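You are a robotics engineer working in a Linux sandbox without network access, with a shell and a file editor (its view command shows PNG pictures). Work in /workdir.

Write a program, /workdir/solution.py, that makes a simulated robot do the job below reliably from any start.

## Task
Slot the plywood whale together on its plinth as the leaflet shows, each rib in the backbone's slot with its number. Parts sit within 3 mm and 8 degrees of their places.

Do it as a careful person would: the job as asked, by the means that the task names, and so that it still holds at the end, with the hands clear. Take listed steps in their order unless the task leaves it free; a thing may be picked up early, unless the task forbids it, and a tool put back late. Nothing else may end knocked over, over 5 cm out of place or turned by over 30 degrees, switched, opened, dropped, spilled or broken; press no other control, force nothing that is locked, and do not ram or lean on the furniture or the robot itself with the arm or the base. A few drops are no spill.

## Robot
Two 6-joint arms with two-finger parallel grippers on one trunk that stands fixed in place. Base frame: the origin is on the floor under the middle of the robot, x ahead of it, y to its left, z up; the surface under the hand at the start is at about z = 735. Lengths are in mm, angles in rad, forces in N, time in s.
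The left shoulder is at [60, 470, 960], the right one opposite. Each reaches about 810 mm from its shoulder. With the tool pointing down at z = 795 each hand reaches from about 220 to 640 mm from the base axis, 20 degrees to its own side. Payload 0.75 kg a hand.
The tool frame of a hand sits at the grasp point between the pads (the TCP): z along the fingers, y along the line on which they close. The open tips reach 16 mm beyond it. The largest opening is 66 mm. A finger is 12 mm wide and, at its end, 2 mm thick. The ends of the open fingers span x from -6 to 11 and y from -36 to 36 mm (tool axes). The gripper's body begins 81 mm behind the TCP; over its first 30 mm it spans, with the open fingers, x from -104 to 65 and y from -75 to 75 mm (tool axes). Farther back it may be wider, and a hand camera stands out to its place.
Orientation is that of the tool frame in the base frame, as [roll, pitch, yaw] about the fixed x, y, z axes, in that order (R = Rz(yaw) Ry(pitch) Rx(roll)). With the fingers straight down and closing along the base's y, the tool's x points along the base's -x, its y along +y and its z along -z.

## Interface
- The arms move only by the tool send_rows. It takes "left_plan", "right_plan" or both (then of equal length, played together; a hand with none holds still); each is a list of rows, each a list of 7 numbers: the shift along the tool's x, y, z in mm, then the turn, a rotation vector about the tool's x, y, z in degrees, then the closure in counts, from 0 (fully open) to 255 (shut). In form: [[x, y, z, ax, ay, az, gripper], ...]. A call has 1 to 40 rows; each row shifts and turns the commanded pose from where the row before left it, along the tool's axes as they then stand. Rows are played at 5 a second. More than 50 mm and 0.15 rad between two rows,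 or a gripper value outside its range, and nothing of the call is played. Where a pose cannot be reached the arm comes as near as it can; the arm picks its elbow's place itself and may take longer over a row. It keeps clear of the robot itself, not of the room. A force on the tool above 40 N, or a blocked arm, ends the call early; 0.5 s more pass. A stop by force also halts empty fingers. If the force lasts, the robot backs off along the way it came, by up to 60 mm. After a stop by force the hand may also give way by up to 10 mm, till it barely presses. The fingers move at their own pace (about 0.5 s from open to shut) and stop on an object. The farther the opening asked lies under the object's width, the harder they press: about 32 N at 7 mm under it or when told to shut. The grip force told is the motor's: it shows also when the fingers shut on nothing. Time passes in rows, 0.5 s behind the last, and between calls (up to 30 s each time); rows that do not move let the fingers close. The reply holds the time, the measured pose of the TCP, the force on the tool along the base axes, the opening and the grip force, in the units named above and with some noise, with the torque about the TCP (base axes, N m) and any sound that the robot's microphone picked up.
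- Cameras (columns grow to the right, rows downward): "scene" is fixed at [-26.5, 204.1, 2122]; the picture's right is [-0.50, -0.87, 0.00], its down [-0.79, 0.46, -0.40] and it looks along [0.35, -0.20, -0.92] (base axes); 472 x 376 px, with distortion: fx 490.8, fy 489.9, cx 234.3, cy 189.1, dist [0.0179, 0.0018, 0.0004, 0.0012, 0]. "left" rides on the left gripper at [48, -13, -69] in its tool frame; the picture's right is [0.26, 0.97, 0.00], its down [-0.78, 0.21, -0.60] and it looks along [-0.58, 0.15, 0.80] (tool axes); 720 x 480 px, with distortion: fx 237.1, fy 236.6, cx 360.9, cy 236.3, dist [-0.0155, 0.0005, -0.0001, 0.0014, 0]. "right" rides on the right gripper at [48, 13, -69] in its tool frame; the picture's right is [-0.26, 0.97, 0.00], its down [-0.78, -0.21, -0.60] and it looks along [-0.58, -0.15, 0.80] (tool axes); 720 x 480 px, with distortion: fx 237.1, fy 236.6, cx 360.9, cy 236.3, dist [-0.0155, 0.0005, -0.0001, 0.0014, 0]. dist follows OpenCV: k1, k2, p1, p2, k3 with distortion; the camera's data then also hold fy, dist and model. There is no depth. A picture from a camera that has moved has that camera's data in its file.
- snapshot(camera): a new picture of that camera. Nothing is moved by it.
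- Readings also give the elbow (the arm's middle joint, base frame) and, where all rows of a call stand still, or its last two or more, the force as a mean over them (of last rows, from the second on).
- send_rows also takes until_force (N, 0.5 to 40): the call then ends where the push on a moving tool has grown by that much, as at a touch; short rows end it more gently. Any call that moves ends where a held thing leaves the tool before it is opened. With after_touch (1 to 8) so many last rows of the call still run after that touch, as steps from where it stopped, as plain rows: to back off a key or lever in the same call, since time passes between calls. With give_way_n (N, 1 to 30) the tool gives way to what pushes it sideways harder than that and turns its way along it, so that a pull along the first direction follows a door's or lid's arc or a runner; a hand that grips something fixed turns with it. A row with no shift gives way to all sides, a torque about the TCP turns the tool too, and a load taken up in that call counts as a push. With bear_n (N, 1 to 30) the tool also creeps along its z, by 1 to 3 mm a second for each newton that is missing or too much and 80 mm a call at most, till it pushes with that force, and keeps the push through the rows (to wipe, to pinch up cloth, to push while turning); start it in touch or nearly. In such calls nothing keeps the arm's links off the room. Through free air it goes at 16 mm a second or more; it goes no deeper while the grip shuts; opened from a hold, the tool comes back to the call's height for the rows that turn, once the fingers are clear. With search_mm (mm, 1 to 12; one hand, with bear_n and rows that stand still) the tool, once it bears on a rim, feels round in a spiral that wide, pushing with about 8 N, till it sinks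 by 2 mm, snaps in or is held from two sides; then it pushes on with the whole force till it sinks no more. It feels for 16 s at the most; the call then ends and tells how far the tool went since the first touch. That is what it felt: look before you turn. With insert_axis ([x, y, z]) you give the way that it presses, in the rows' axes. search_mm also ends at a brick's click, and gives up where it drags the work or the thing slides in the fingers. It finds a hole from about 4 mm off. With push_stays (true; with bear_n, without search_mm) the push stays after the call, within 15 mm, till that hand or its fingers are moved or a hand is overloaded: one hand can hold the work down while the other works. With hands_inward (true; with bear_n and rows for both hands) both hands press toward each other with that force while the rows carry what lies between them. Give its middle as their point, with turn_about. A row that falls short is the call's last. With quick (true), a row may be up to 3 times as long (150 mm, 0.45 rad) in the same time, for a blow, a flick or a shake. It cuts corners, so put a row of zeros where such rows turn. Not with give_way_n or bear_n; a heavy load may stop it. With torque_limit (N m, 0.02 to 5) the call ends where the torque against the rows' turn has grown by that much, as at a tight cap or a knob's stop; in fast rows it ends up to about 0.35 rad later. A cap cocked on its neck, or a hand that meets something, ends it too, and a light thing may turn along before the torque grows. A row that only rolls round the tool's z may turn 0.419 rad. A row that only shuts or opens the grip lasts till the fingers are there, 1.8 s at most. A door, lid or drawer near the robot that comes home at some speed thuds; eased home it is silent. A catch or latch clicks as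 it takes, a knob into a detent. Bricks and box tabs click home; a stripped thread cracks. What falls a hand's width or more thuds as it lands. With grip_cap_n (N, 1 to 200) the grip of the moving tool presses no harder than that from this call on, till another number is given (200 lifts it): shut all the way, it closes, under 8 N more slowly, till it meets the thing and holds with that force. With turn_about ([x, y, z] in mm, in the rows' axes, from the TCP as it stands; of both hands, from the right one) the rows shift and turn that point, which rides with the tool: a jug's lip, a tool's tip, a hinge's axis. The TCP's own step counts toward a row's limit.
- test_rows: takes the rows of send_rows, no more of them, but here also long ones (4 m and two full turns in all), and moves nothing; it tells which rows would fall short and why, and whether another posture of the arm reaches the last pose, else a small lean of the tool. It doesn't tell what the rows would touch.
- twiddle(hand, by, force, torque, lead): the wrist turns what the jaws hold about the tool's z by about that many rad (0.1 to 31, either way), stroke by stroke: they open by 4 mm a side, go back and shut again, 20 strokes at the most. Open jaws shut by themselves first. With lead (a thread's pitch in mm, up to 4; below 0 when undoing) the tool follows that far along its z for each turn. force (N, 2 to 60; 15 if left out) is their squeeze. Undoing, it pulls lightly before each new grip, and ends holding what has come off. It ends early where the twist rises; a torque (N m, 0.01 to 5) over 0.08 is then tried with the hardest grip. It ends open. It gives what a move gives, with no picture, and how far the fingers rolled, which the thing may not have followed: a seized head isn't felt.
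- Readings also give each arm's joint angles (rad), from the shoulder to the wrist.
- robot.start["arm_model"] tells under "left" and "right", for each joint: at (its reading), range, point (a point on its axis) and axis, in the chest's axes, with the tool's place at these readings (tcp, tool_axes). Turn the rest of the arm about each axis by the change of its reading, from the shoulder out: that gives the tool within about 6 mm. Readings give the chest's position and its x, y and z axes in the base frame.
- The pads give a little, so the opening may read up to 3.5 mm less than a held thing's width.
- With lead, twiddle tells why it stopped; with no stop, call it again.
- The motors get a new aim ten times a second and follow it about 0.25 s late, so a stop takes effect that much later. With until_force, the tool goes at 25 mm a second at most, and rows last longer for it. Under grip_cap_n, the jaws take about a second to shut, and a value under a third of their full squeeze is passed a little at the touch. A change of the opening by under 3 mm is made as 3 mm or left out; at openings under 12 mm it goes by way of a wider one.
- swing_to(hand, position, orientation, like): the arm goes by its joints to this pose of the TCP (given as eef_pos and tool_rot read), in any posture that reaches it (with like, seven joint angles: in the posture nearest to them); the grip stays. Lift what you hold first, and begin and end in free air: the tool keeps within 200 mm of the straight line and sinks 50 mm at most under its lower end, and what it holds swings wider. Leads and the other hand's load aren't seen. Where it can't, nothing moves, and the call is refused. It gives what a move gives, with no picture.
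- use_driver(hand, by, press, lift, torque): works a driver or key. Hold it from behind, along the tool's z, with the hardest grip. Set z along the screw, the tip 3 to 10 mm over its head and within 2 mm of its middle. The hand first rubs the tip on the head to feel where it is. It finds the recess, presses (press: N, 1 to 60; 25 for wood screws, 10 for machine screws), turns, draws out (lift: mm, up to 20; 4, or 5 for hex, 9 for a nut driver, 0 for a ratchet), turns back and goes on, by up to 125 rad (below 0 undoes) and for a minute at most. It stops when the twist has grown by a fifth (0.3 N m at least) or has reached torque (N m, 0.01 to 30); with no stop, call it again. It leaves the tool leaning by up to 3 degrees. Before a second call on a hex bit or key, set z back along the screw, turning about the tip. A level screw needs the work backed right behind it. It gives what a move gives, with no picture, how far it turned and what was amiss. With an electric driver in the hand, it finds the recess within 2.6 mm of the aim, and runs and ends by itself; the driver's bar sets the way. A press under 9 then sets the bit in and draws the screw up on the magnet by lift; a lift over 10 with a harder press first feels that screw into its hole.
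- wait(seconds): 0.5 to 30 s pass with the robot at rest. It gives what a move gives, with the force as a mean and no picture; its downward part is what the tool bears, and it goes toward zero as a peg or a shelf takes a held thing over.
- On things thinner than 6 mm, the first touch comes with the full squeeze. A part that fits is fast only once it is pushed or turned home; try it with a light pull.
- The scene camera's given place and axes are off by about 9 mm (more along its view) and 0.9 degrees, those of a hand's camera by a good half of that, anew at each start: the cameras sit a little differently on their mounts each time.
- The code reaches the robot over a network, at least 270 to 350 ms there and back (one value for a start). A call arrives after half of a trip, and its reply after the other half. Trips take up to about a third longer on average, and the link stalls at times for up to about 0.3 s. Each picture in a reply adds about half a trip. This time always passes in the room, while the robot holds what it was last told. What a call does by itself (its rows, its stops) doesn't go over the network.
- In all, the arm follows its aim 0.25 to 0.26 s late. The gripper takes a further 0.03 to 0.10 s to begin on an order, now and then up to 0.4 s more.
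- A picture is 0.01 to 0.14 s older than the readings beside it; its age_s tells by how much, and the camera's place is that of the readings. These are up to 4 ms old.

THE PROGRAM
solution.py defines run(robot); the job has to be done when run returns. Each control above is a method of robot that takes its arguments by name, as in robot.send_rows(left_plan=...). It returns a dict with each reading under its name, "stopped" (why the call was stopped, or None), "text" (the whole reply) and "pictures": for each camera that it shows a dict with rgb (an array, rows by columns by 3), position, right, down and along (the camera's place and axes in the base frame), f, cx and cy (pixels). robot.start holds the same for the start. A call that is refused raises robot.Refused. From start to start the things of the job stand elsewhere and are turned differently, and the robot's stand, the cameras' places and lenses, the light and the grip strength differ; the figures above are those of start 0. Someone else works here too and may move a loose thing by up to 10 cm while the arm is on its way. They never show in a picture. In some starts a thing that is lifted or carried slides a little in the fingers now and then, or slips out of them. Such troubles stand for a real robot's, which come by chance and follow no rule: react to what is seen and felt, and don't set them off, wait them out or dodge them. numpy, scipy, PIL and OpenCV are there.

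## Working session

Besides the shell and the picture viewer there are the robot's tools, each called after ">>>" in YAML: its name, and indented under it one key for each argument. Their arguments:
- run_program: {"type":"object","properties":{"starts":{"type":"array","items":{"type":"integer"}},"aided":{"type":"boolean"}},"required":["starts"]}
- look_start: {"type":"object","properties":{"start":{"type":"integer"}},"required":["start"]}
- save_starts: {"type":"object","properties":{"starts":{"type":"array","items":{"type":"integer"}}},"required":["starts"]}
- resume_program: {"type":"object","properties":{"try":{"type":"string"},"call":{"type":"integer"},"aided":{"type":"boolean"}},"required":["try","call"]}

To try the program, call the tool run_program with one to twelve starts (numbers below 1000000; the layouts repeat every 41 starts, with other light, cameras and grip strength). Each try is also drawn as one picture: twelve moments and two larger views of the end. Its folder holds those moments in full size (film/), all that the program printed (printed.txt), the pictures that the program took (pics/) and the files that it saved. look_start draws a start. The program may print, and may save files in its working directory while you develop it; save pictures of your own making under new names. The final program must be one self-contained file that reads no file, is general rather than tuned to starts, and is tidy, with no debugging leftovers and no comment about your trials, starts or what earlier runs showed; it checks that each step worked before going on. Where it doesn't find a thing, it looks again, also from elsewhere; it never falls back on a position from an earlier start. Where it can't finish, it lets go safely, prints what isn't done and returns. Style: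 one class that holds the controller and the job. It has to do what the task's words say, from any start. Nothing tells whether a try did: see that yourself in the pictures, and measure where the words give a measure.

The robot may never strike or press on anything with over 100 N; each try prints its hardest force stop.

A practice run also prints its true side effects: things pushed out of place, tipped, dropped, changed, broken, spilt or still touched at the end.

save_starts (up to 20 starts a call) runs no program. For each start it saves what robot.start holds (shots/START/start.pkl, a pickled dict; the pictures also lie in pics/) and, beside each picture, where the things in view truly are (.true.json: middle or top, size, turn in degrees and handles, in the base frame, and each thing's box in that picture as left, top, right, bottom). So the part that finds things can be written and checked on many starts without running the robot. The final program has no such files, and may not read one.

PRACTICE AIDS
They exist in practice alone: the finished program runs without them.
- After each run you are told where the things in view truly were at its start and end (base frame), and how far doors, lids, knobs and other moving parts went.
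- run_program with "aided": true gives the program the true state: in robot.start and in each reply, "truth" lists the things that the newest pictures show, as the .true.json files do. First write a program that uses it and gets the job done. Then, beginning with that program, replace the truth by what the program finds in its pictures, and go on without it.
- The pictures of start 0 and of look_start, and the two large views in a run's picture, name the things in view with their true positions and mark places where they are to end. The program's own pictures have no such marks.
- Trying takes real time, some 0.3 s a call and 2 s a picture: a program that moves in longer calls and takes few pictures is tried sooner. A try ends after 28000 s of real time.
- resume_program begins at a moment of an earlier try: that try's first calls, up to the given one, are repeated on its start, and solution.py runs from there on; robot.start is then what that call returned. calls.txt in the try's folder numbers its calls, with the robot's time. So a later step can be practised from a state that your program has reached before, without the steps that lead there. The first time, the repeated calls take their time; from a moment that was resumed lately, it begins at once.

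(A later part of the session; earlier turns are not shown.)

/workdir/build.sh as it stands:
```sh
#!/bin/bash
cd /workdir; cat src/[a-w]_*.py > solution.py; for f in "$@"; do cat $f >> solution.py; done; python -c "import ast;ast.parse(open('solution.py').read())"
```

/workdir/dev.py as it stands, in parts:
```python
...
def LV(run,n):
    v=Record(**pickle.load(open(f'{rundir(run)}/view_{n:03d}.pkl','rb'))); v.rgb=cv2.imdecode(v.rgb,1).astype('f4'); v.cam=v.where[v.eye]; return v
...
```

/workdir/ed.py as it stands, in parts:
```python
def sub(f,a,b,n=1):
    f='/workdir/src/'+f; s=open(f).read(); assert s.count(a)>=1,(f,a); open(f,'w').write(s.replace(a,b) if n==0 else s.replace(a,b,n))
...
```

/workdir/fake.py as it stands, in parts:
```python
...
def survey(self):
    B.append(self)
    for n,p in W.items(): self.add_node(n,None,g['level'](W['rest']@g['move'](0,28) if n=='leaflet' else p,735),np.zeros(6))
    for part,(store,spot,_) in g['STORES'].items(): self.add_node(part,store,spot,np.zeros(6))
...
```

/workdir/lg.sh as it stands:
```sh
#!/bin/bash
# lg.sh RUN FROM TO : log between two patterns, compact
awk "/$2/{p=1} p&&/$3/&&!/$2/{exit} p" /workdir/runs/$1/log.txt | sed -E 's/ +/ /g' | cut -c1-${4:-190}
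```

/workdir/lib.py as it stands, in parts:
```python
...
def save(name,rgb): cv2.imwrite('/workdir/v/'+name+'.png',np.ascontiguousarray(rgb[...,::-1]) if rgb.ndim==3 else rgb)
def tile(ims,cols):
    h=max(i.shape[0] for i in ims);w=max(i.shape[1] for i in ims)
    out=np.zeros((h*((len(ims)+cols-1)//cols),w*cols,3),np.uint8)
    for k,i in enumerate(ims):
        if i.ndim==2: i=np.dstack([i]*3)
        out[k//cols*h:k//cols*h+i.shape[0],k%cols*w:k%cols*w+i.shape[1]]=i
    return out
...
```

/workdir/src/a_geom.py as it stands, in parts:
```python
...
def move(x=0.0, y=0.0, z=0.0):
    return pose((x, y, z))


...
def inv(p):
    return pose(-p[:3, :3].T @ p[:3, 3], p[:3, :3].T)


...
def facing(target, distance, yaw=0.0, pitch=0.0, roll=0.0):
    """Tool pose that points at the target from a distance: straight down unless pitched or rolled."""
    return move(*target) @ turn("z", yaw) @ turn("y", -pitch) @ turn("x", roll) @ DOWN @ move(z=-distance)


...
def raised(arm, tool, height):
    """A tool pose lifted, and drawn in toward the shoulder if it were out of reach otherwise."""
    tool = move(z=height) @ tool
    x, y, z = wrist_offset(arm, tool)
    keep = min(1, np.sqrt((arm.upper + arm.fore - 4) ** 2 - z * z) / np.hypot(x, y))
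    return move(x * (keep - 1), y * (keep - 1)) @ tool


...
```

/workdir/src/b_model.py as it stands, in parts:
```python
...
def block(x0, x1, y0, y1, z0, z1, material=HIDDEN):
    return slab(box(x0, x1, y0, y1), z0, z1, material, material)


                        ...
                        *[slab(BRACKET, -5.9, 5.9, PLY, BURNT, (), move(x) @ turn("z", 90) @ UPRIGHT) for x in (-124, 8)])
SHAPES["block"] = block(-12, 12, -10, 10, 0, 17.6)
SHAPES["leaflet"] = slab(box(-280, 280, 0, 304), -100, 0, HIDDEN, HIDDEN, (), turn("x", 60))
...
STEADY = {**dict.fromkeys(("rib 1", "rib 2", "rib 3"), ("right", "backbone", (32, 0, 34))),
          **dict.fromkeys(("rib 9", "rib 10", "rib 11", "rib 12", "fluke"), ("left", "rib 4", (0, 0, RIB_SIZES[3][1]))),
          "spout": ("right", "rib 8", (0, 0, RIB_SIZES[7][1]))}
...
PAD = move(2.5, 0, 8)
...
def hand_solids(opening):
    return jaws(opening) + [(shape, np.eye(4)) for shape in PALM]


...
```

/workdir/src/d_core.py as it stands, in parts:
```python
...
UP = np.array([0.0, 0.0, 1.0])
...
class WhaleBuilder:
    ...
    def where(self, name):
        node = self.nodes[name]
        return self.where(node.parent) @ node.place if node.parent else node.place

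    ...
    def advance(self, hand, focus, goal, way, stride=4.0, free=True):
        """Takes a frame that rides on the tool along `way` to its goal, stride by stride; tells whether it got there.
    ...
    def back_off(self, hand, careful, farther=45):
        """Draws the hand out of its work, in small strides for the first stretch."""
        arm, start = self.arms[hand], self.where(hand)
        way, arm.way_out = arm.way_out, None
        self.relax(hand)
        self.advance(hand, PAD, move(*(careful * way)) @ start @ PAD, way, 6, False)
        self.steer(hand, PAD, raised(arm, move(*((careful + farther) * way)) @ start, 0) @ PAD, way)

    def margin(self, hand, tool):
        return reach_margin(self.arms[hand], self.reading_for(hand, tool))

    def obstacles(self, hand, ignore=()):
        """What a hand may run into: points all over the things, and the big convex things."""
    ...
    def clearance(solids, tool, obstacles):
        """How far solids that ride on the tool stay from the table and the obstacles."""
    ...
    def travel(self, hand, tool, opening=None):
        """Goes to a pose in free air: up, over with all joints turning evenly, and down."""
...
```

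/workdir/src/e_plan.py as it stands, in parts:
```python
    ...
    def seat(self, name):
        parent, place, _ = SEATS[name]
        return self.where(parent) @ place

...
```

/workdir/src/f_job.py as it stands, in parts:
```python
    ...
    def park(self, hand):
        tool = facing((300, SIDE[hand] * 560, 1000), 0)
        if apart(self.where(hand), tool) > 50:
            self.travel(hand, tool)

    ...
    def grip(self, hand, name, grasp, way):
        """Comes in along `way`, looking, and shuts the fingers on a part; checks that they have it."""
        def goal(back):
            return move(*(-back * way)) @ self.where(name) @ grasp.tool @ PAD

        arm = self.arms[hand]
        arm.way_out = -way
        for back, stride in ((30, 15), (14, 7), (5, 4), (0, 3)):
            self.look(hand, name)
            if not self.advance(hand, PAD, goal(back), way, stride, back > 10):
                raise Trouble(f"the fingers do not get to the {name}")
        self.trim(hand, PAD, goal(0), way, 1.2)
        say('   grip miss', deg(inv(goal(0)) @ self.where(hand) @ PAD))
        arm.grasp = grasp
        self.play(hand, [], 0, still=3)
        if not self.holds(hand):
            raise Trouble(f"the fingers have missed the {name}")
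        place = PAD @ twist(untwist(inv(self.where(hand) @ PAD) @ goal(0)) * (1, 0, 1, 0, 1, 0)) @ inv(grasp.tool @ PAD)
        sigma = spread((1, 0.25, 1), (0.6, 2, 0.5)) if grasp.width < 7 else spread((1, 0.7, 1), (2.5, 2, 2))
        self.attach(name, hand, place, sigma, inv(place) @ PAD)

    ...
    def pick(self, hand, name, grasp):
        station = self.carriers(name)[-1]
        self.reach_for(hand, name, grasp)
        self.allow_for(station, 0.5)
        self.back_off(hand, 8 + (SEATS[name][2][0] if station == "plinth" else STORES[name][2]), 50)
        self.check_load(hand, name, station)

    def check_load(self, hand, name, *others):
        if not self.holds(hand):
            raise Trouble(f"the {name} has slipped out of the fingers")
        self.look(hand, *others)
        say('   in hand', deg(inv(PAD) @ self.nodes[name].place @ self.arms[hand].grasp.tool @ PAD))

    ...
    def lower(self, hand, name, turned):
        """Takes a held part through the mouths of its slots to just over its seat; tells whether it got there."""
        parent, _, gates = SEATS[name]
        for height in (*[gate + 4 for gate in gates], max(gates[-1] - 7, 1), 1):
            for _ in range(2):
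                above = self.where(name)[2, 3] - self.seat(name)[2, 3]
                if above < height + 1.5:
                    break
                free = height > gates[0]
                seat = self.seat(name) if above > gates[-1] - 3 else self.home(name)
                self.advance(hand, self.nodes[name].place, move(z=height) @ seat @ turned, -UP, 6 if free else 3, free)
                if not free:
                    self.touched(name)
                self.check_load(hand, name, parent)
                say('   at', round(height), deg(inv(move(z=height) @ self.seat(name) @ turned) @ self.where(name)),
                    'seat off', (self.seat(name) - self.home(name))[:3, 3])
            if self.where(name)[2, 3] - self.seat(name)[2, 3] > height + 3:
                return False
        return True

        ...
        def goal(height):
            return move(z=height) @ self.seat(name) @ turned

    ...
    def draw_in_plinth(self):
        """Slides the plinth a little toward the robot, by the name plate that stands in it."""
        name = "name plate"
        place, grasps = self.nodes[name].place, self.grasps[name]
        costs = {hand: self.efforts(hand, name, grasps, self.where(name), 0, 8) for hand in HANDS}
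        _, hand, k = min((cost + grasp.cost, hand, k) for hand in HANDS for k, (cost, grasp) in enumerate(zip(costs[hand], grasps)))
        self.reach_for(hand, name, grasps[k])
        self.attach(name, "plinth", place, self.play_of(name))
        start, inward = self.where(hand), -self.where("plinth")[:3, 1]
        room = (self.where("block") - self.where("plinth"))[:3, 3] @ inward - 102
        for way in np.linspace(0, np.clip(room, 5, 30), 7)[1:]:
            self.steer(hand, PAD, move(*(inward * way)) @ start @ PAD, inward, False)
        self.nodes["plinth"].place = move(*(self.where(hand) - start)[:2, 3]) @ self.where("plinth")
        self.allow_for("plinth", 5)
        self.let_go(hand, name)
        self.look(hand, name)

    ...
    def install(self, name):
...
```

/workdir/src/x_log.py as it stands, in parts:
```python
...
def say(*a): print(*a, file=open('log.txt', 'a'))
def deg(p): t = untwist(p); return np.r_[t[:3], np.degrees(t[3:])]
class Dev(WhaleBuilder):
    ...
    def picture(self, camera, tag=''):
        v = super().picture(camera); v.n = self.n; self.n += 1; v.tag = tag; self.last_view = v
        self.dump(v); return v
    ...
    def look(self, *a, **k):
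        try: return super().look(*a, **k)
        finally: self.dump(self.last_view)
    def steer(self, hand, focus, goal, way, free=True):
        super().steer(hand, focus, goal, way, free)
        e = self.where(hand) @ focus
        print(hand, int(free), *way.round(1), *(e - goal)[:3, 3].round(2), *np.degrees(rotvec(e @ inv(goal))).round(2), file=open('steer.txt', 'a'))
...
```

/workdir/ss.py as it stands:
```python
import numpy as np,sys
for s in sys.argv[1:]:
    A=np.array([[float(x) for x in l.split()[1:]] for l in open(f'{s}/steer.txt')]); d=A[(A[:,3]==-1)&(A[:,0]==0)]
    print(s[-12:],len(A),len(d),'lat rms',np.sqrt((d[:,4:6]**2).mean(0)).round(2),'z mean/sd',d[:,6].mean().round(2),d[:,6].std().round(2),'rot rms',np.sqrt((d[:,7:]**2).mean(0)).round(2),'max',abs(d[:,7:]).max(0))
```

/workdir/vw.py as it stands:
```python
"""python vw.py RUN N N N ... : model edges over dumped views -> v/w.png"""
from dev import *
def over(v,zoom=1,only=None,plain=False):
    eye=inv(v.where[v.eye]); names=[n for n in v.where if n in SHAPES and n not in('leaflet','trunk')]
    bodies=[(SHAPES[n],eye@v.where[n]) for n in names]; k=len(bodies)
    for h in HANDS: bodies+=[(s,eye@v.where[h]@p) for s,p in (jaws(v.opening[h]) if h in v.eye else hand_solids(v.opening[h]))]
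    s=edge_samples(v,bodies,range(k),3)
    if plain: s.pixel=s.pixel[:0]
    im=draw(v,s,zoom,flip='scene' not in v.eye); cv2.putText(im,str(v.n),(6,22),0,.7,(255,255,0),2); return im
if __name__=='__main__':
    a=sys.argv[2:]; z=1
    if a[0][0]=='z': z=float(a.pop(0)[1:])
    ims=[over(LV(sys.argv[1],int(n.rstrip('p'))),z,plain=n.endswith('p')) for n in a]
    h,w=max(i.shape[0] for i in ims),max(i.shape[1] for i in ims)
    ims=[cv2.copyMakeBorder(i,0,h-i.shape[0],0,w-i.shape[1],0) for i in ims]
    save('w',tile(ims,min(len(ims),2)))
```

View /workdir/v/w.png

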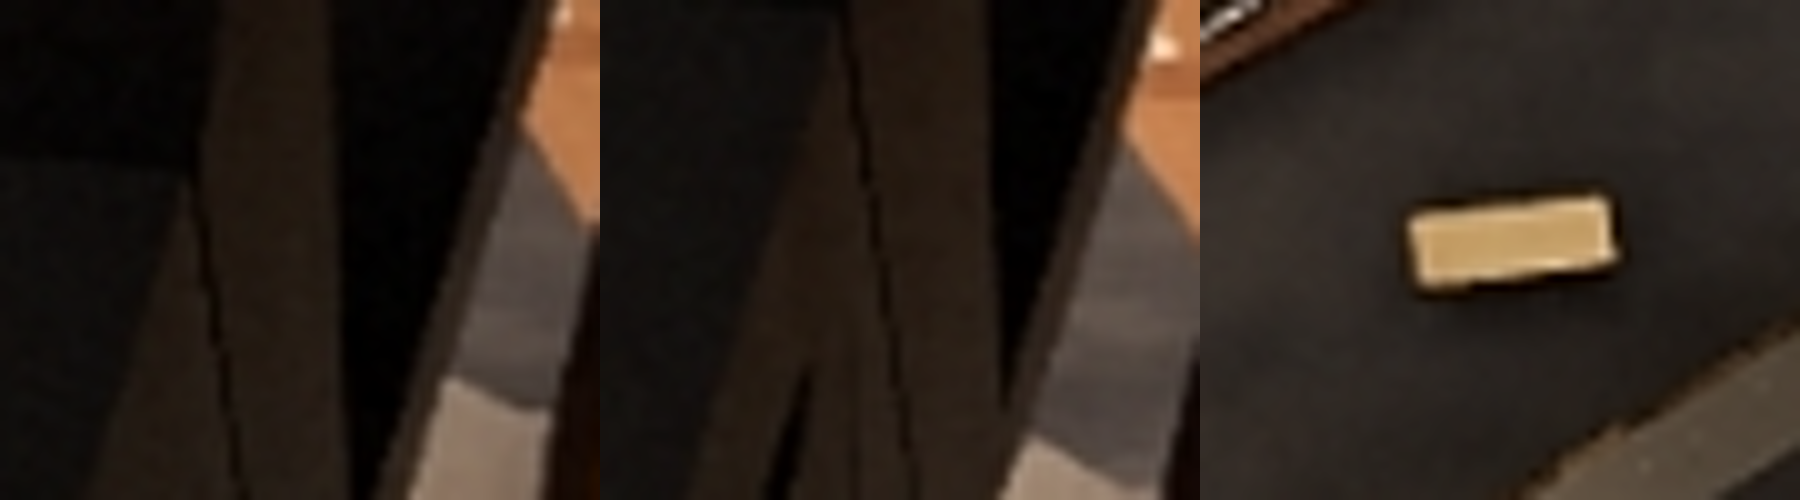

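```bash
cd /workdir && export OMP_NUM_THREADS=1 && mkdir -p exp && cat > exp/fluke.py <<'E'

def run(robot):
    b = Dev(robot)
    def side(target, yaws, dist=90):
        for yaw in yaws:
            for pitch in (70, 60, 50, 40):
                tool = facing(target, dist, yaw, pitch) @ move(x=-20)
                if b.margin('left', tool) > 0 and b.clearance(hand_solids(66), tool, b.obstacles('left')) > 10:
                    try:
                        b.travel('left', tool, 66); v = b.picture('left'); say('SIDE', v.n, yaw, pitch); break
                    except Trouble as e: say(e)
    try:
        b.survey()
        for n in ('front leg', 'hind leg', 'backbone'): b.install(n)
        name = 'fluke'
        g = [g for g in b.grasps[name] if abs(deg(g.tool @ PAD)[3] + 90) < 1 and abs(deg(g.tool @ PAD)[4]) < 1][0]
        tool = b.where(name) @ g.tool
        b.park('left'); b.travel('right', move(z=85) @ tool, 46.5)
        for back, stride in ((30, 15), (14, 7), (5, 4), (0, 3), (-3, 2)):
            b.look('right', name)
            ok = b.advance('right', PAD, move(z=back) @ b.where(name) @ g.tool @ PAD, -UP, stride, back > 10)
            say('ADV', back, ok, deg(inv(b.where(name) @ g.tool @ PAD) @ b.where('right') @ PAD))
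        side(b.where(name)[:3, 3], (-90, -70))
        b.park('left'); b.arms['right'].way_out = UP; b.back_off('right', 20)
        g = [g for g in b.grasps[name] if abs(deg(g.tool @ PAD)[3] + 103) < 1 and abs(deg(g.tool @ PAD)[4]) < 1][0]
        b.pick('right', name, g)
        STEADY.clear()
        b.travel('right', raised(b.arms['right'], move(z=14) @ b.seat(name) @ inv(b.nodes[name].place), 70))
        b.check_load('right', name, 'backbone')
        b.advance('right', b.nodes[name].place, move(z=32) @ b.seat(name), -UP, 14)
        b.check_load('right', name, 'backbone')
        say('LOWER', b.lower('right', name, np.eye(4)))
        side(b.where(name)[:3, 3], (-30, -45, -60), 110)
        print(b.reply.get('truth'))
    except Exception as e:
        say(traceback.format_exc()); print('EXC', repr(e))
E
./build.sh src/x_log.py exp/fluke.py
```

```text
(no output)
```

>>> run_program:
  starts: [2]
  aided: true

```text
start 2: the program ran to its end; ended at 539 s after 292 calls; force stops 0; side effects: whale tail is still touched; picture: runs/026_start2/film.png
truly, at the start (base frame, mm): slotted plinth middle [452.0, -46.0, 745.0], turned -92.0 degrees; plywood leg middle [558.0, 333.0, 782.0], turned -105.0 degrees; plywood leg middle [584.0, -384.0, 782.0], turned -77.0 degrees; blue wave middle [297.0, 404.0, 757.0], turned -105.0 degrees; teal wave middle [374.0, -431.0, 757.0], turned -77.0 degrees; black name plate middle [321.0, -443.0, 756.0], turned -77.0 degrees; beige rib middle [337.0, 345.0, 772.0], turned -105.0 degrees; blue rib middle [389.0, 331.0, 776.0], turned -105.0 degrees; white flipper rib middle [454.0, 361.0, 779.0], turned -105.0 degrees; beige rib middle [494.0, 302.0, 780.0], turned -105.0 degrees; blue rib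 middle [518.0, 391.0, 779.0], turned -105.0 degrees; white rib middle [414.0, 420.0, 778.0], turned -105.0 degrees; beige rib middle [542.0, -441.0, 775.0], turned -77.0 degrees; blue rib middle [522.0, -351.0, 772.0], turned -77.0 degrees; white rib middle [469.0, -363.0, 769.0], turned -77.0 degrees; beige rib middle [436.0, -464.0, 766.0], turned -77.0 degrees
truly, at the end (base frame, mm): slotted plinth middle [452.0, -46.0, 745.0], turned -92.0 degrees; plywood leg middle [455.0, 41.0, 786.0], turned -2.0 degrees; plywood leg middle [450.0, -79.0, 786.0], turned 178.0 degrees; blue wave middle [297.0, 404.0, 757.0], turned -105.0 degrees; teal wave middle [374.0, -431.0, 757.0], turned -77.0 degrees; black name plate middle [321.0, -443.0, 756.0], turned -77.0 degrees; beige rib middle [337.0, 345.0, 772.0], turned -105.0 degrees; blue rib middle [389.0, 331.0, 776.0], turned -105.0 degrees; white flipper rib middle [454.0, 361.0, 779.0], turned -105.0 degrees; beige rib middle [494.0, 302.0, 780.0], turned -105.0 degrees; blue rib middle [518.0, 391.0, 779.0], turned -105.0 degrees; white rib middle [414.0, 420.0, 778.0], turned -105.0 degrees; beige rib middle [542.0, -441.0, 775.0], turned -77.0 degrees; blue rib middle [522.0, -351.0, 772.0], turned -77.0 degrees; white rib middle [469.0, -363.0, 769.0], turned -77.0 degrees; beige rib middle [436.0, -464.0, 766.0], turned -77.0 degrees
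[{'name': 'slotted plinth', 'centre': [452.0, -46.0, 745.0], 'size': [330.0, 126.0, 20.0], 'yaw': -92.0, 'tilt': 0, 'foot_top_z': [735.0, 755.0]}, {'name': 'plywood leg', 'centre': [455.0, 41.0, 786.0], 'size': [56.0, 6.0, 86.0], 'yaw': -2.0, 'tilt': 1, 'foot_top_z': [743.0, 829.0]}, {'name': 'plywood leg', 'centre': [450.0, -79.0, 786.0], 'size': [56.0, 6.0, 86.0], 'yaw': 178.0, 'tilt': 1, 'foot_top_z': [743.0, 829.0]}, {'name': 'blue wave', 'centre': [297.0, 404.0, 757.0], 'size': [140.0, 6.0, 36.0], 'yaw': -105.0, 'tilt': 0, 'foot_top_z': [739.0, 775.0]}, {'name': 'teal wave', 'centre': [374.0, -431.0, 757.0], 'size': [140.0, 6.0, 36.0], 'yaw': -77.0, 'tilt': 0, 'foot_top_z': [739.0, 775.0]}, {'name': 'black name plate', 'centre': [321.0, -443.0, 756.0], 'size': [96.0, 6.0, 34.0], 'yaw': -77.0, 'tilt': 0, 'foot_top_z': [739.0, 773.0]}, {'name': 'beige rib', 'centre': [337.0, 345.0, 772.0], 'size': [52.0, 6.0, 67.0], 'yaw': -105.0, 'tilt': 0, 'foot_top_z': [739.0, 806.0]}, {'name': 'blue rib', 'centre': [389.0, 331.0, 776.0], 'size': [58.0, 6.0, 74.0], 'yaw': -105.0, 'tilt': 0, 'foot_top_z': [739.0, 813.0]}, {'name': 'white flipper rib', 'centre': [454.0, 361.0, 779.0], 'size': [138.0, 6.0, 80.0], 'yaw': -105.0, 'tilt': 0, 'foot_top_z': [739.0, 819.0]}, {'name': 'beige rib', 'centre': [494.0, 302.0, 780.0], 'size': [64.0, 6.0, 83.0], 'yaw': -105.0, 'tilt': 0, 'foot_top_z': [739.0, 822.0]}, {'name': 'blue rib', 'centre': [518.0, 391.0, 779.0], 'size': [62.0, 6.0, 81.0], 'yaw': -105.0, 'tilt': 0, 'foot_top_z': [739.0, 820.0]}, {'name': 'white rib', 'centre': [414.0, 420.0, 778.0], 'size': [59.0, 6.0, 77.0], 'yaw': -105.0, 'tilt': 0, 'foot_top_z': [739.0, 816.0]}, {'name': 'beige rib', 'centre': [542.0, -441.0, 775.0], 'size': [55.0, 6.0, 73.0], 'yaw': -77.0, 'tilt': 0, 'foot_top_z':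 [739.0, 812.0]}, {'name': 'blue rib', 'centre': [522.0, -351.0, 772.0], 'size': [50.0, 6.0, 67.0], 'yaw': -77.0, 'tilt': 0, 'foot_top_z': [739.0, 806.0]}, {'name': 'white rib', 'centre': [469.0, -363.0, 769.0], 'size': [45.0, 6.0, 60.0], 'yaw': -77.0, 'tilt': 0, 'foot_top_z': [739.0, 799.0]}, {'name': 'beige rib', 'centre': [436.0, -464.0, 766.0], 'size': [40.0, 6.0, 54.0], 'yaw': -77.0, 'tilt': 0, 'foot_top_z': [739.0, 793.0]}]
```

```bash
cd /workdir && export OMP_NUM_THREADS=1 && grep -E "^   at|placed|=====|grip miss|!!|SIDE|ADV|LOWER" runs/026_start2/log.txt | sed -E 's/ +/ /g'| cut -c1-170; python ss.py runs/026_start2; python vw.py 026_start2 $(grep SIDE runs/026_start2/log.txt | awk '{print $2}' | head -4)
```

```text
===== front leg [('left', array([ -6.73, 0. , 76.71, 178.46, 0. , 23.49]), 6.0)]
 grip miss [-0.05 -0. -0.44 -0.36 -0.28 -0.08]
 at 16 [-0.21 -0.26 -0.81 -0.15 0.19 -0.37] seat off [0. 0. 0.]
 at 5 [ 0.19 -0.07 0.88 -0.15 0.04 0. ] seat off [0. 0. 0.]
 at 1 [-0.2 0.01 0.42 -0.21 -0.11 -0.12] seat off [0. 0. 0.]
 placed [-0.05 -0.02 -0.45 0.19 0.13 -0.07] backbone [ 6.74 116.2 -50.3 0. 0. 0.6 ]
===== hind leg [('right', array([ 6.73, 0. , 76.71, -0. , -165. , -0. ]), 6.0)]
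 grip miss [-0.44 0.64 0.23 -0.11 -0.37 -0.13]
 at 16 [-0.71 0.57 0.94 -0.13 -0.06 -0.02] seat off [0. 0. 0.]
 at 5 [ 0.36 0.03 0.33 -0.02 -0.24 0.04] seat off [0. 0. 0.]
 at 1 [ 0.12 0.08 0.38 -0.01 -0.29 0.1 ] seat off [0. 0. 0.]
 placed [ 0. -0.02 -0.35 -0.01 -0.07 -0.02] backbone [ 6.39 116.37 -50.3 0. 0. 0.55]
===== backbone [('left', array([-172.62, 0. , 43. , 0. , 120. , 0. ]), 6.0)]
 grip miss [-0.14 1.33 -0.16 0.29 -0.49 0.01]
 at 26 [-0.47 0.79 -0.47 0.03 0.01 -0.14] seat off [0. 0. 0.]
 at 12 [-0.9 0.31 -0.02 0.16 0.26 -0.45] seat off [0. 0. 0.]
 at 1 [-0.47 0.28 -0.48 -0.12 -0.29 -0.27] seat off [0. 0. 0.]
 placed [ 0.35 0.12 -0.1 -0.08 0.06 -0.09] backbone [ 0.35 0.12 -0.1 -0.08 0.06 -0.09]
ADV 30 True [ -0.57 -0.48 -30.92 0.41 0.35 0.08]
ADV 14 True [ 0.05 0.48 -14.02 -0.07 0.2 -0.21]
ADV 5 True [ 0.74 0.03 -4.68 -0.18 0.33 -0.14]
ADV 0 True [ 0.44 0.25 -1.01 -0.04 0.11 -0.11]
ADV -3 True [ 0.16 -0.4 1.82 -0.13 0. -0.14]
!! TROUBLE in travel Trouble the left hand finds no free way
 grip miss [ 0.34 0.23 -0.88 -0.29 0.38 0.26]
 at 18 [ 1.24 -0.36 0.03 0.2 -0.08 0.14] seat off [0.04 0.45 1.35]
 at 7 [-1.35 -5.64 -1.04 2.66 0.04 -0.49] seat off [-1.39 -0.25 -5.55]
 at 7 [-0.8 -7.01 -0.7 1.96 -0.18 -0.01] seat off [ -2.37 -1. -11.99]
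LOWER False
SIDE 63 -30 70
SIDE 64 -45 70
SIDE 65 -60 50
s/026_start2 168 57 lat rms [0.68 0.45] z mean/sd 0.24 0.76 rot rms [0.24 0.23 0.17] max [0.49 0.6  0.44]
```

View /workdir/v/w.png

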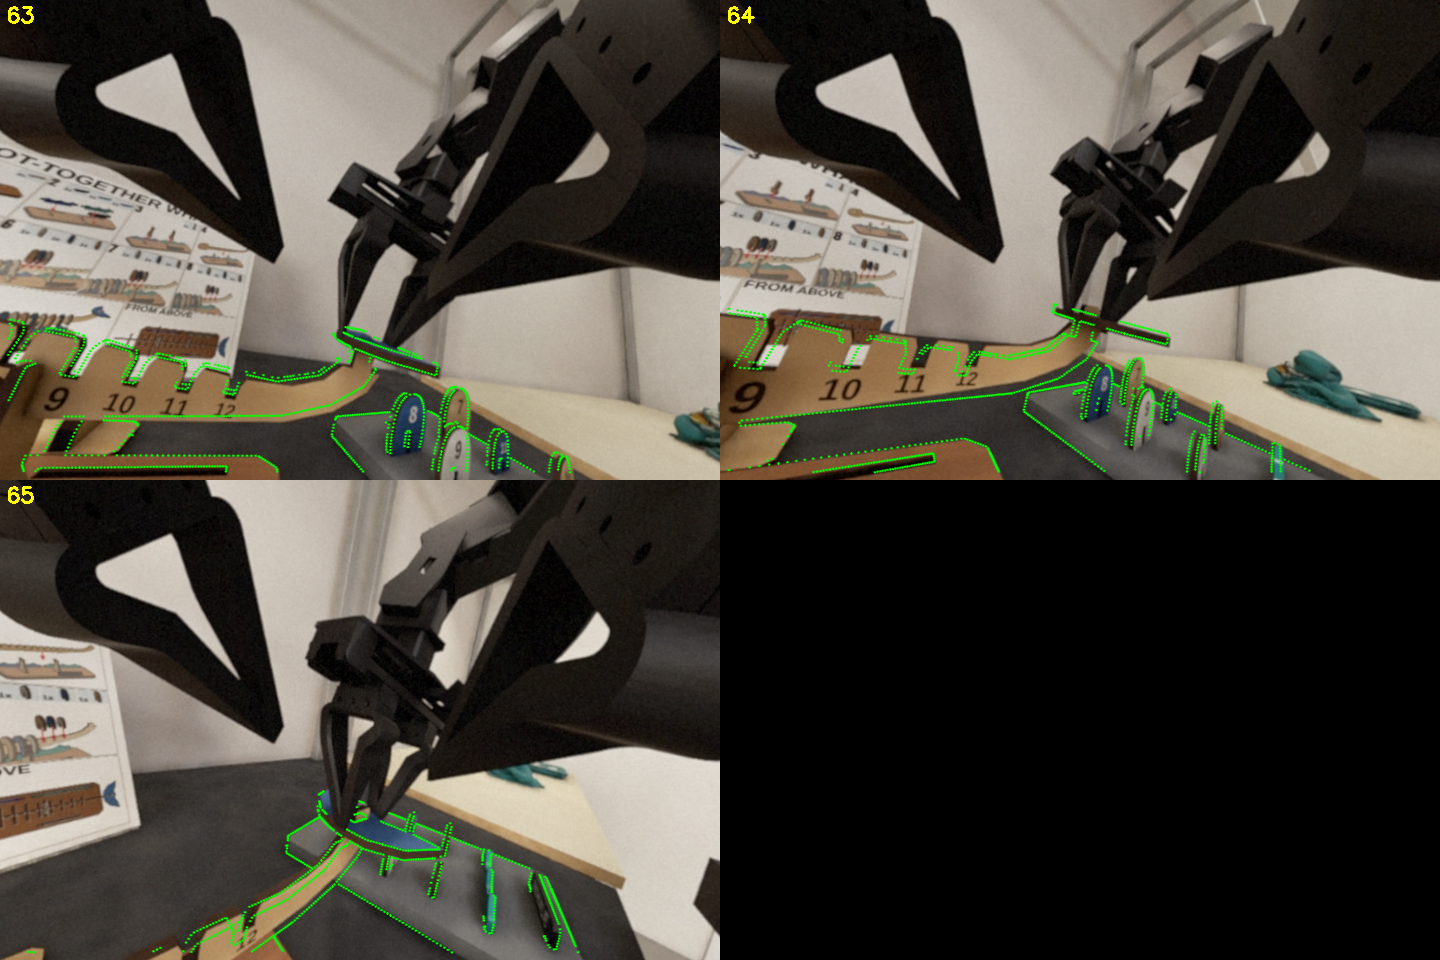

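```bash
cd /workdir && export OMP_NUM_THREADS=1 && python - <<'E'
from vw import *
ims=[]
for n,c in ((63,(380,350)),(64,(385,325)),(65,(365,350))):
    v=LV('026_start2',n); im=v.rgb[::-1,::-1].astype('f4'); x,y=c
    im=(255*(im/255)**0.6).astype('u1')
    ims.append(cv2.resize(im[y-50:y+50,x-60:x+60],None,fx=6,fy=6,interpolation=cv2.INTER_CUBIC))
save('w',tile(ims,2))
E
./lg.sh 026_start2 "at 18" "SIDE" 170 | cut -c1-150
```

```text
 at 18 [ 1.24 -0.36 0.03 0.2 -0.08 0.14] seat off [0.04 0.45 1.35]
 > advance right 3
r t 505.8 at [ 450.5 -232.3 891.7] lag [ -2 -3 -10 6 8 -7] sag [-1 11 -5 4 6 -2] F [0.3, -0.4, 2.1] op 34.0 
r t 507.3 at [ 451.7 -232. 890. ] lag [-2 -6 0 7 1 -9] sag [-1 11 -5 4 6 -2] F [0.3, -0.5, 1.4] op 34.0 
r t 508.9 at [ 450.2 -232.2 885.8] lag [-2 -6 -4 6 0 -6] sag [-1 11 -5 4 6 -2] F [-2.6, 0.0, 1.8] op 34.0 
r t 510.3 at [ 451.1 -231.9 884.4] lag [-2 -6 0 7 4 -8] sag [-1 11 -5 4 6 -2] F [-3.2, -0.2, 2.5] op 34.0 
r t 511.8 at [ 450.4 -231.9 882.1] lag [-2 -5 -6 3 3 -5] sag [-1 11 -5 4 6 -2] F [1.6, 0.5, 3.1] op 34.0 
 reg 61 right camera backbone:172/220 plinth:248/255 hindleg:59/73 fluke:180/184 moved [-1.69 -0.18 1.44 0.79 2.44 -0.18]
 in hand [-0.42 -0.04 0.74 -0.24 -0.32 -0.29]
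 at 7 [-1.35 -5.64 -1.04 2.66 0.04 -0.49] seat off [-1.39 -0.25 -5.55]
 > advance right 3
r t 513.9 at [ 450. -235. 880.4] lag [ -1 21 -11 8 9 -7] sag [-1 11 -5 4 6 -2] F [9.3, 4.4, -2.0] op 34.0 
r t 515.6 at [ 448.7 -234. 876.8] lag [ -1 -7 -7 8 7 -10] sag [-1 11 -5 4 6 -2] F [0.6, 0.2, 3.1] op 34.0 
 reg 62 right camera backbone:178/225 plinth:240/248 hindleg:58/77 fluke:180/183 moved [-0.92 0.28 1.09 -0.06 2.23 -0.44]
 in hand [-0.43 -0.04 0.73 -0.24 -0.32 -0.28]
 at 7 [-0.8 -7.01 -0.7 1.96 -0.18 -0.01] seat off [ -2.37 -1. -11.99]
LOWER False
 > travel left 66
l t 527.2 at [ 363.2 -178.3 905.9] lag [ 0 5 32 -19 6 12] sag [ 2 16 21 -18 3 12] F [-3.7, 11.1, 2.0] op 66.0 
```

View /workdir/v/w.png

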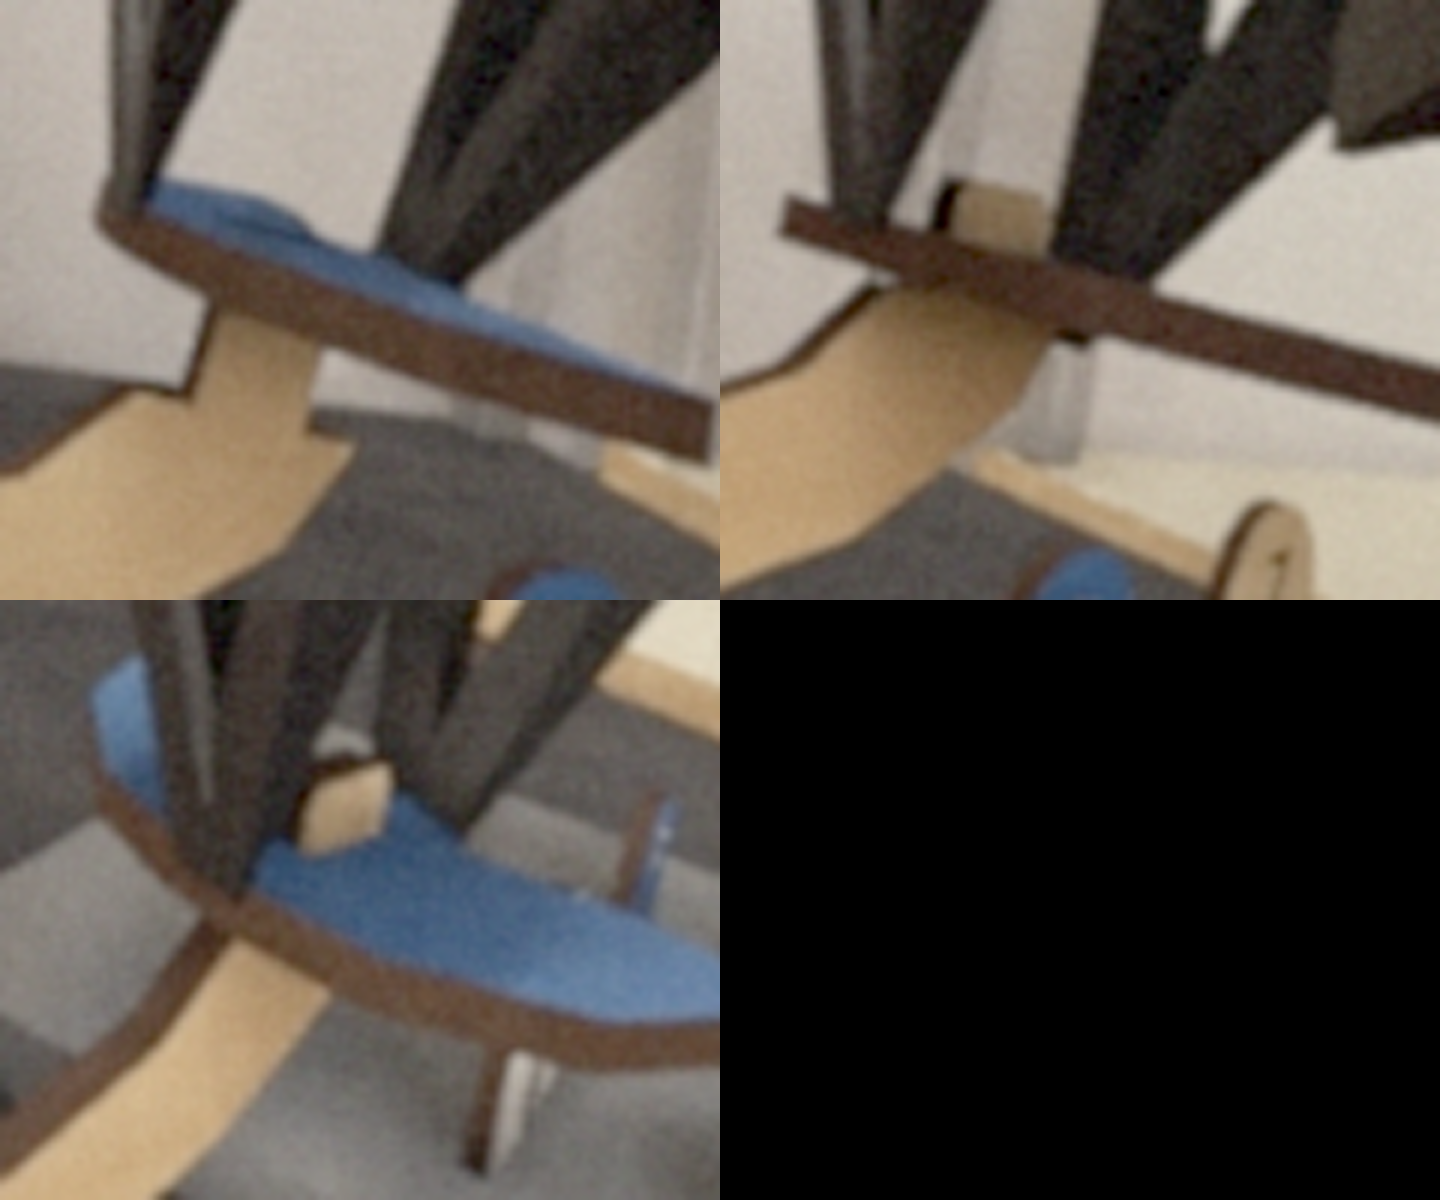

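```bash
cd /workdir && export OMP_NUM_THREADS=1 && cat ed.py && python - <<'E'
from ed import *
f='src/f_job.py'
sub(f,'''            if self.where(name)[2, 3] - self.seat(name)[2, 3] > height + 3:
                return False
''','''            if self.where(name)[2, 3] - self.seat(name)[2, 3] > max(height + 3, gates[-1] - 5.5):
                return False
''')
sub(f,'''to just over its seat; tells whether it got there."""''','''toward its seat; tells whether it is well inside."""''')
sub(f,'''        for way in np.linspace(0, np.clip(room, 5, 30), 7)[1:]:
            self.steer(hand, PAD, move(*(inward * way)) @ start @ PAD, inward, False)
''','''        for aim in range(5, 65, 5):
            self.steer(hand, PAD, move(*(inward * aim)) @ start @ PAD, inward, False)
            if (self.where(hand) - start)[:3, 3] @ inward > min(room, 30):
                break
''')
sub(f,'''            if not self.advance(hand, PAD, goal(back), way, stride, back > 10):
                raise''','''            self.advance(hand, PAD, goal(back), way, stride, back > 10)
            if (goal(back) - self.where(hand) @ PAD)[:3, 3] @ way > 2.2 + back / 4:
                raise''')
sub('src/b_model.py','block(-12, 12, -10, 10, 0, 17.6)','block(-32, 32, -11, 11, 0, 17.6)')
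E
./build.sh src/x_log.py
```

```text
def sub(f,a,b,n=1):
    f='/workdir/src/'+f; s=open(f).read(); assert s.count(a)>=1,(f,a); open(f,'w').write(s.replace(a,b) if n==0 else s.replace(a,b,n))
def cut(f,a,b,new):
    f='/workdir/src/'+f; s=open(f).read(); i=s.index(a); j=s.index(b,i+1) if b else len(s); open(f,'w').write(s[:i]+new+s[j:])
Traceback (most recent call last):
  File "<stdin>", line 3, in <module>
  File "/workdir/ed.py", line 2, in sub
    f='/workdir/src/'+f; s=open(f).read(); assert s.count(a)>=1,(f,a); open(f,'w').write(s.replace(a,b) if n==0 else s.replace(a,b,n))
                           ~~~~^^^
FileNotFoundError: [Errno 2] No such file or directory: '/workdir/src/src/f_job.py'
```

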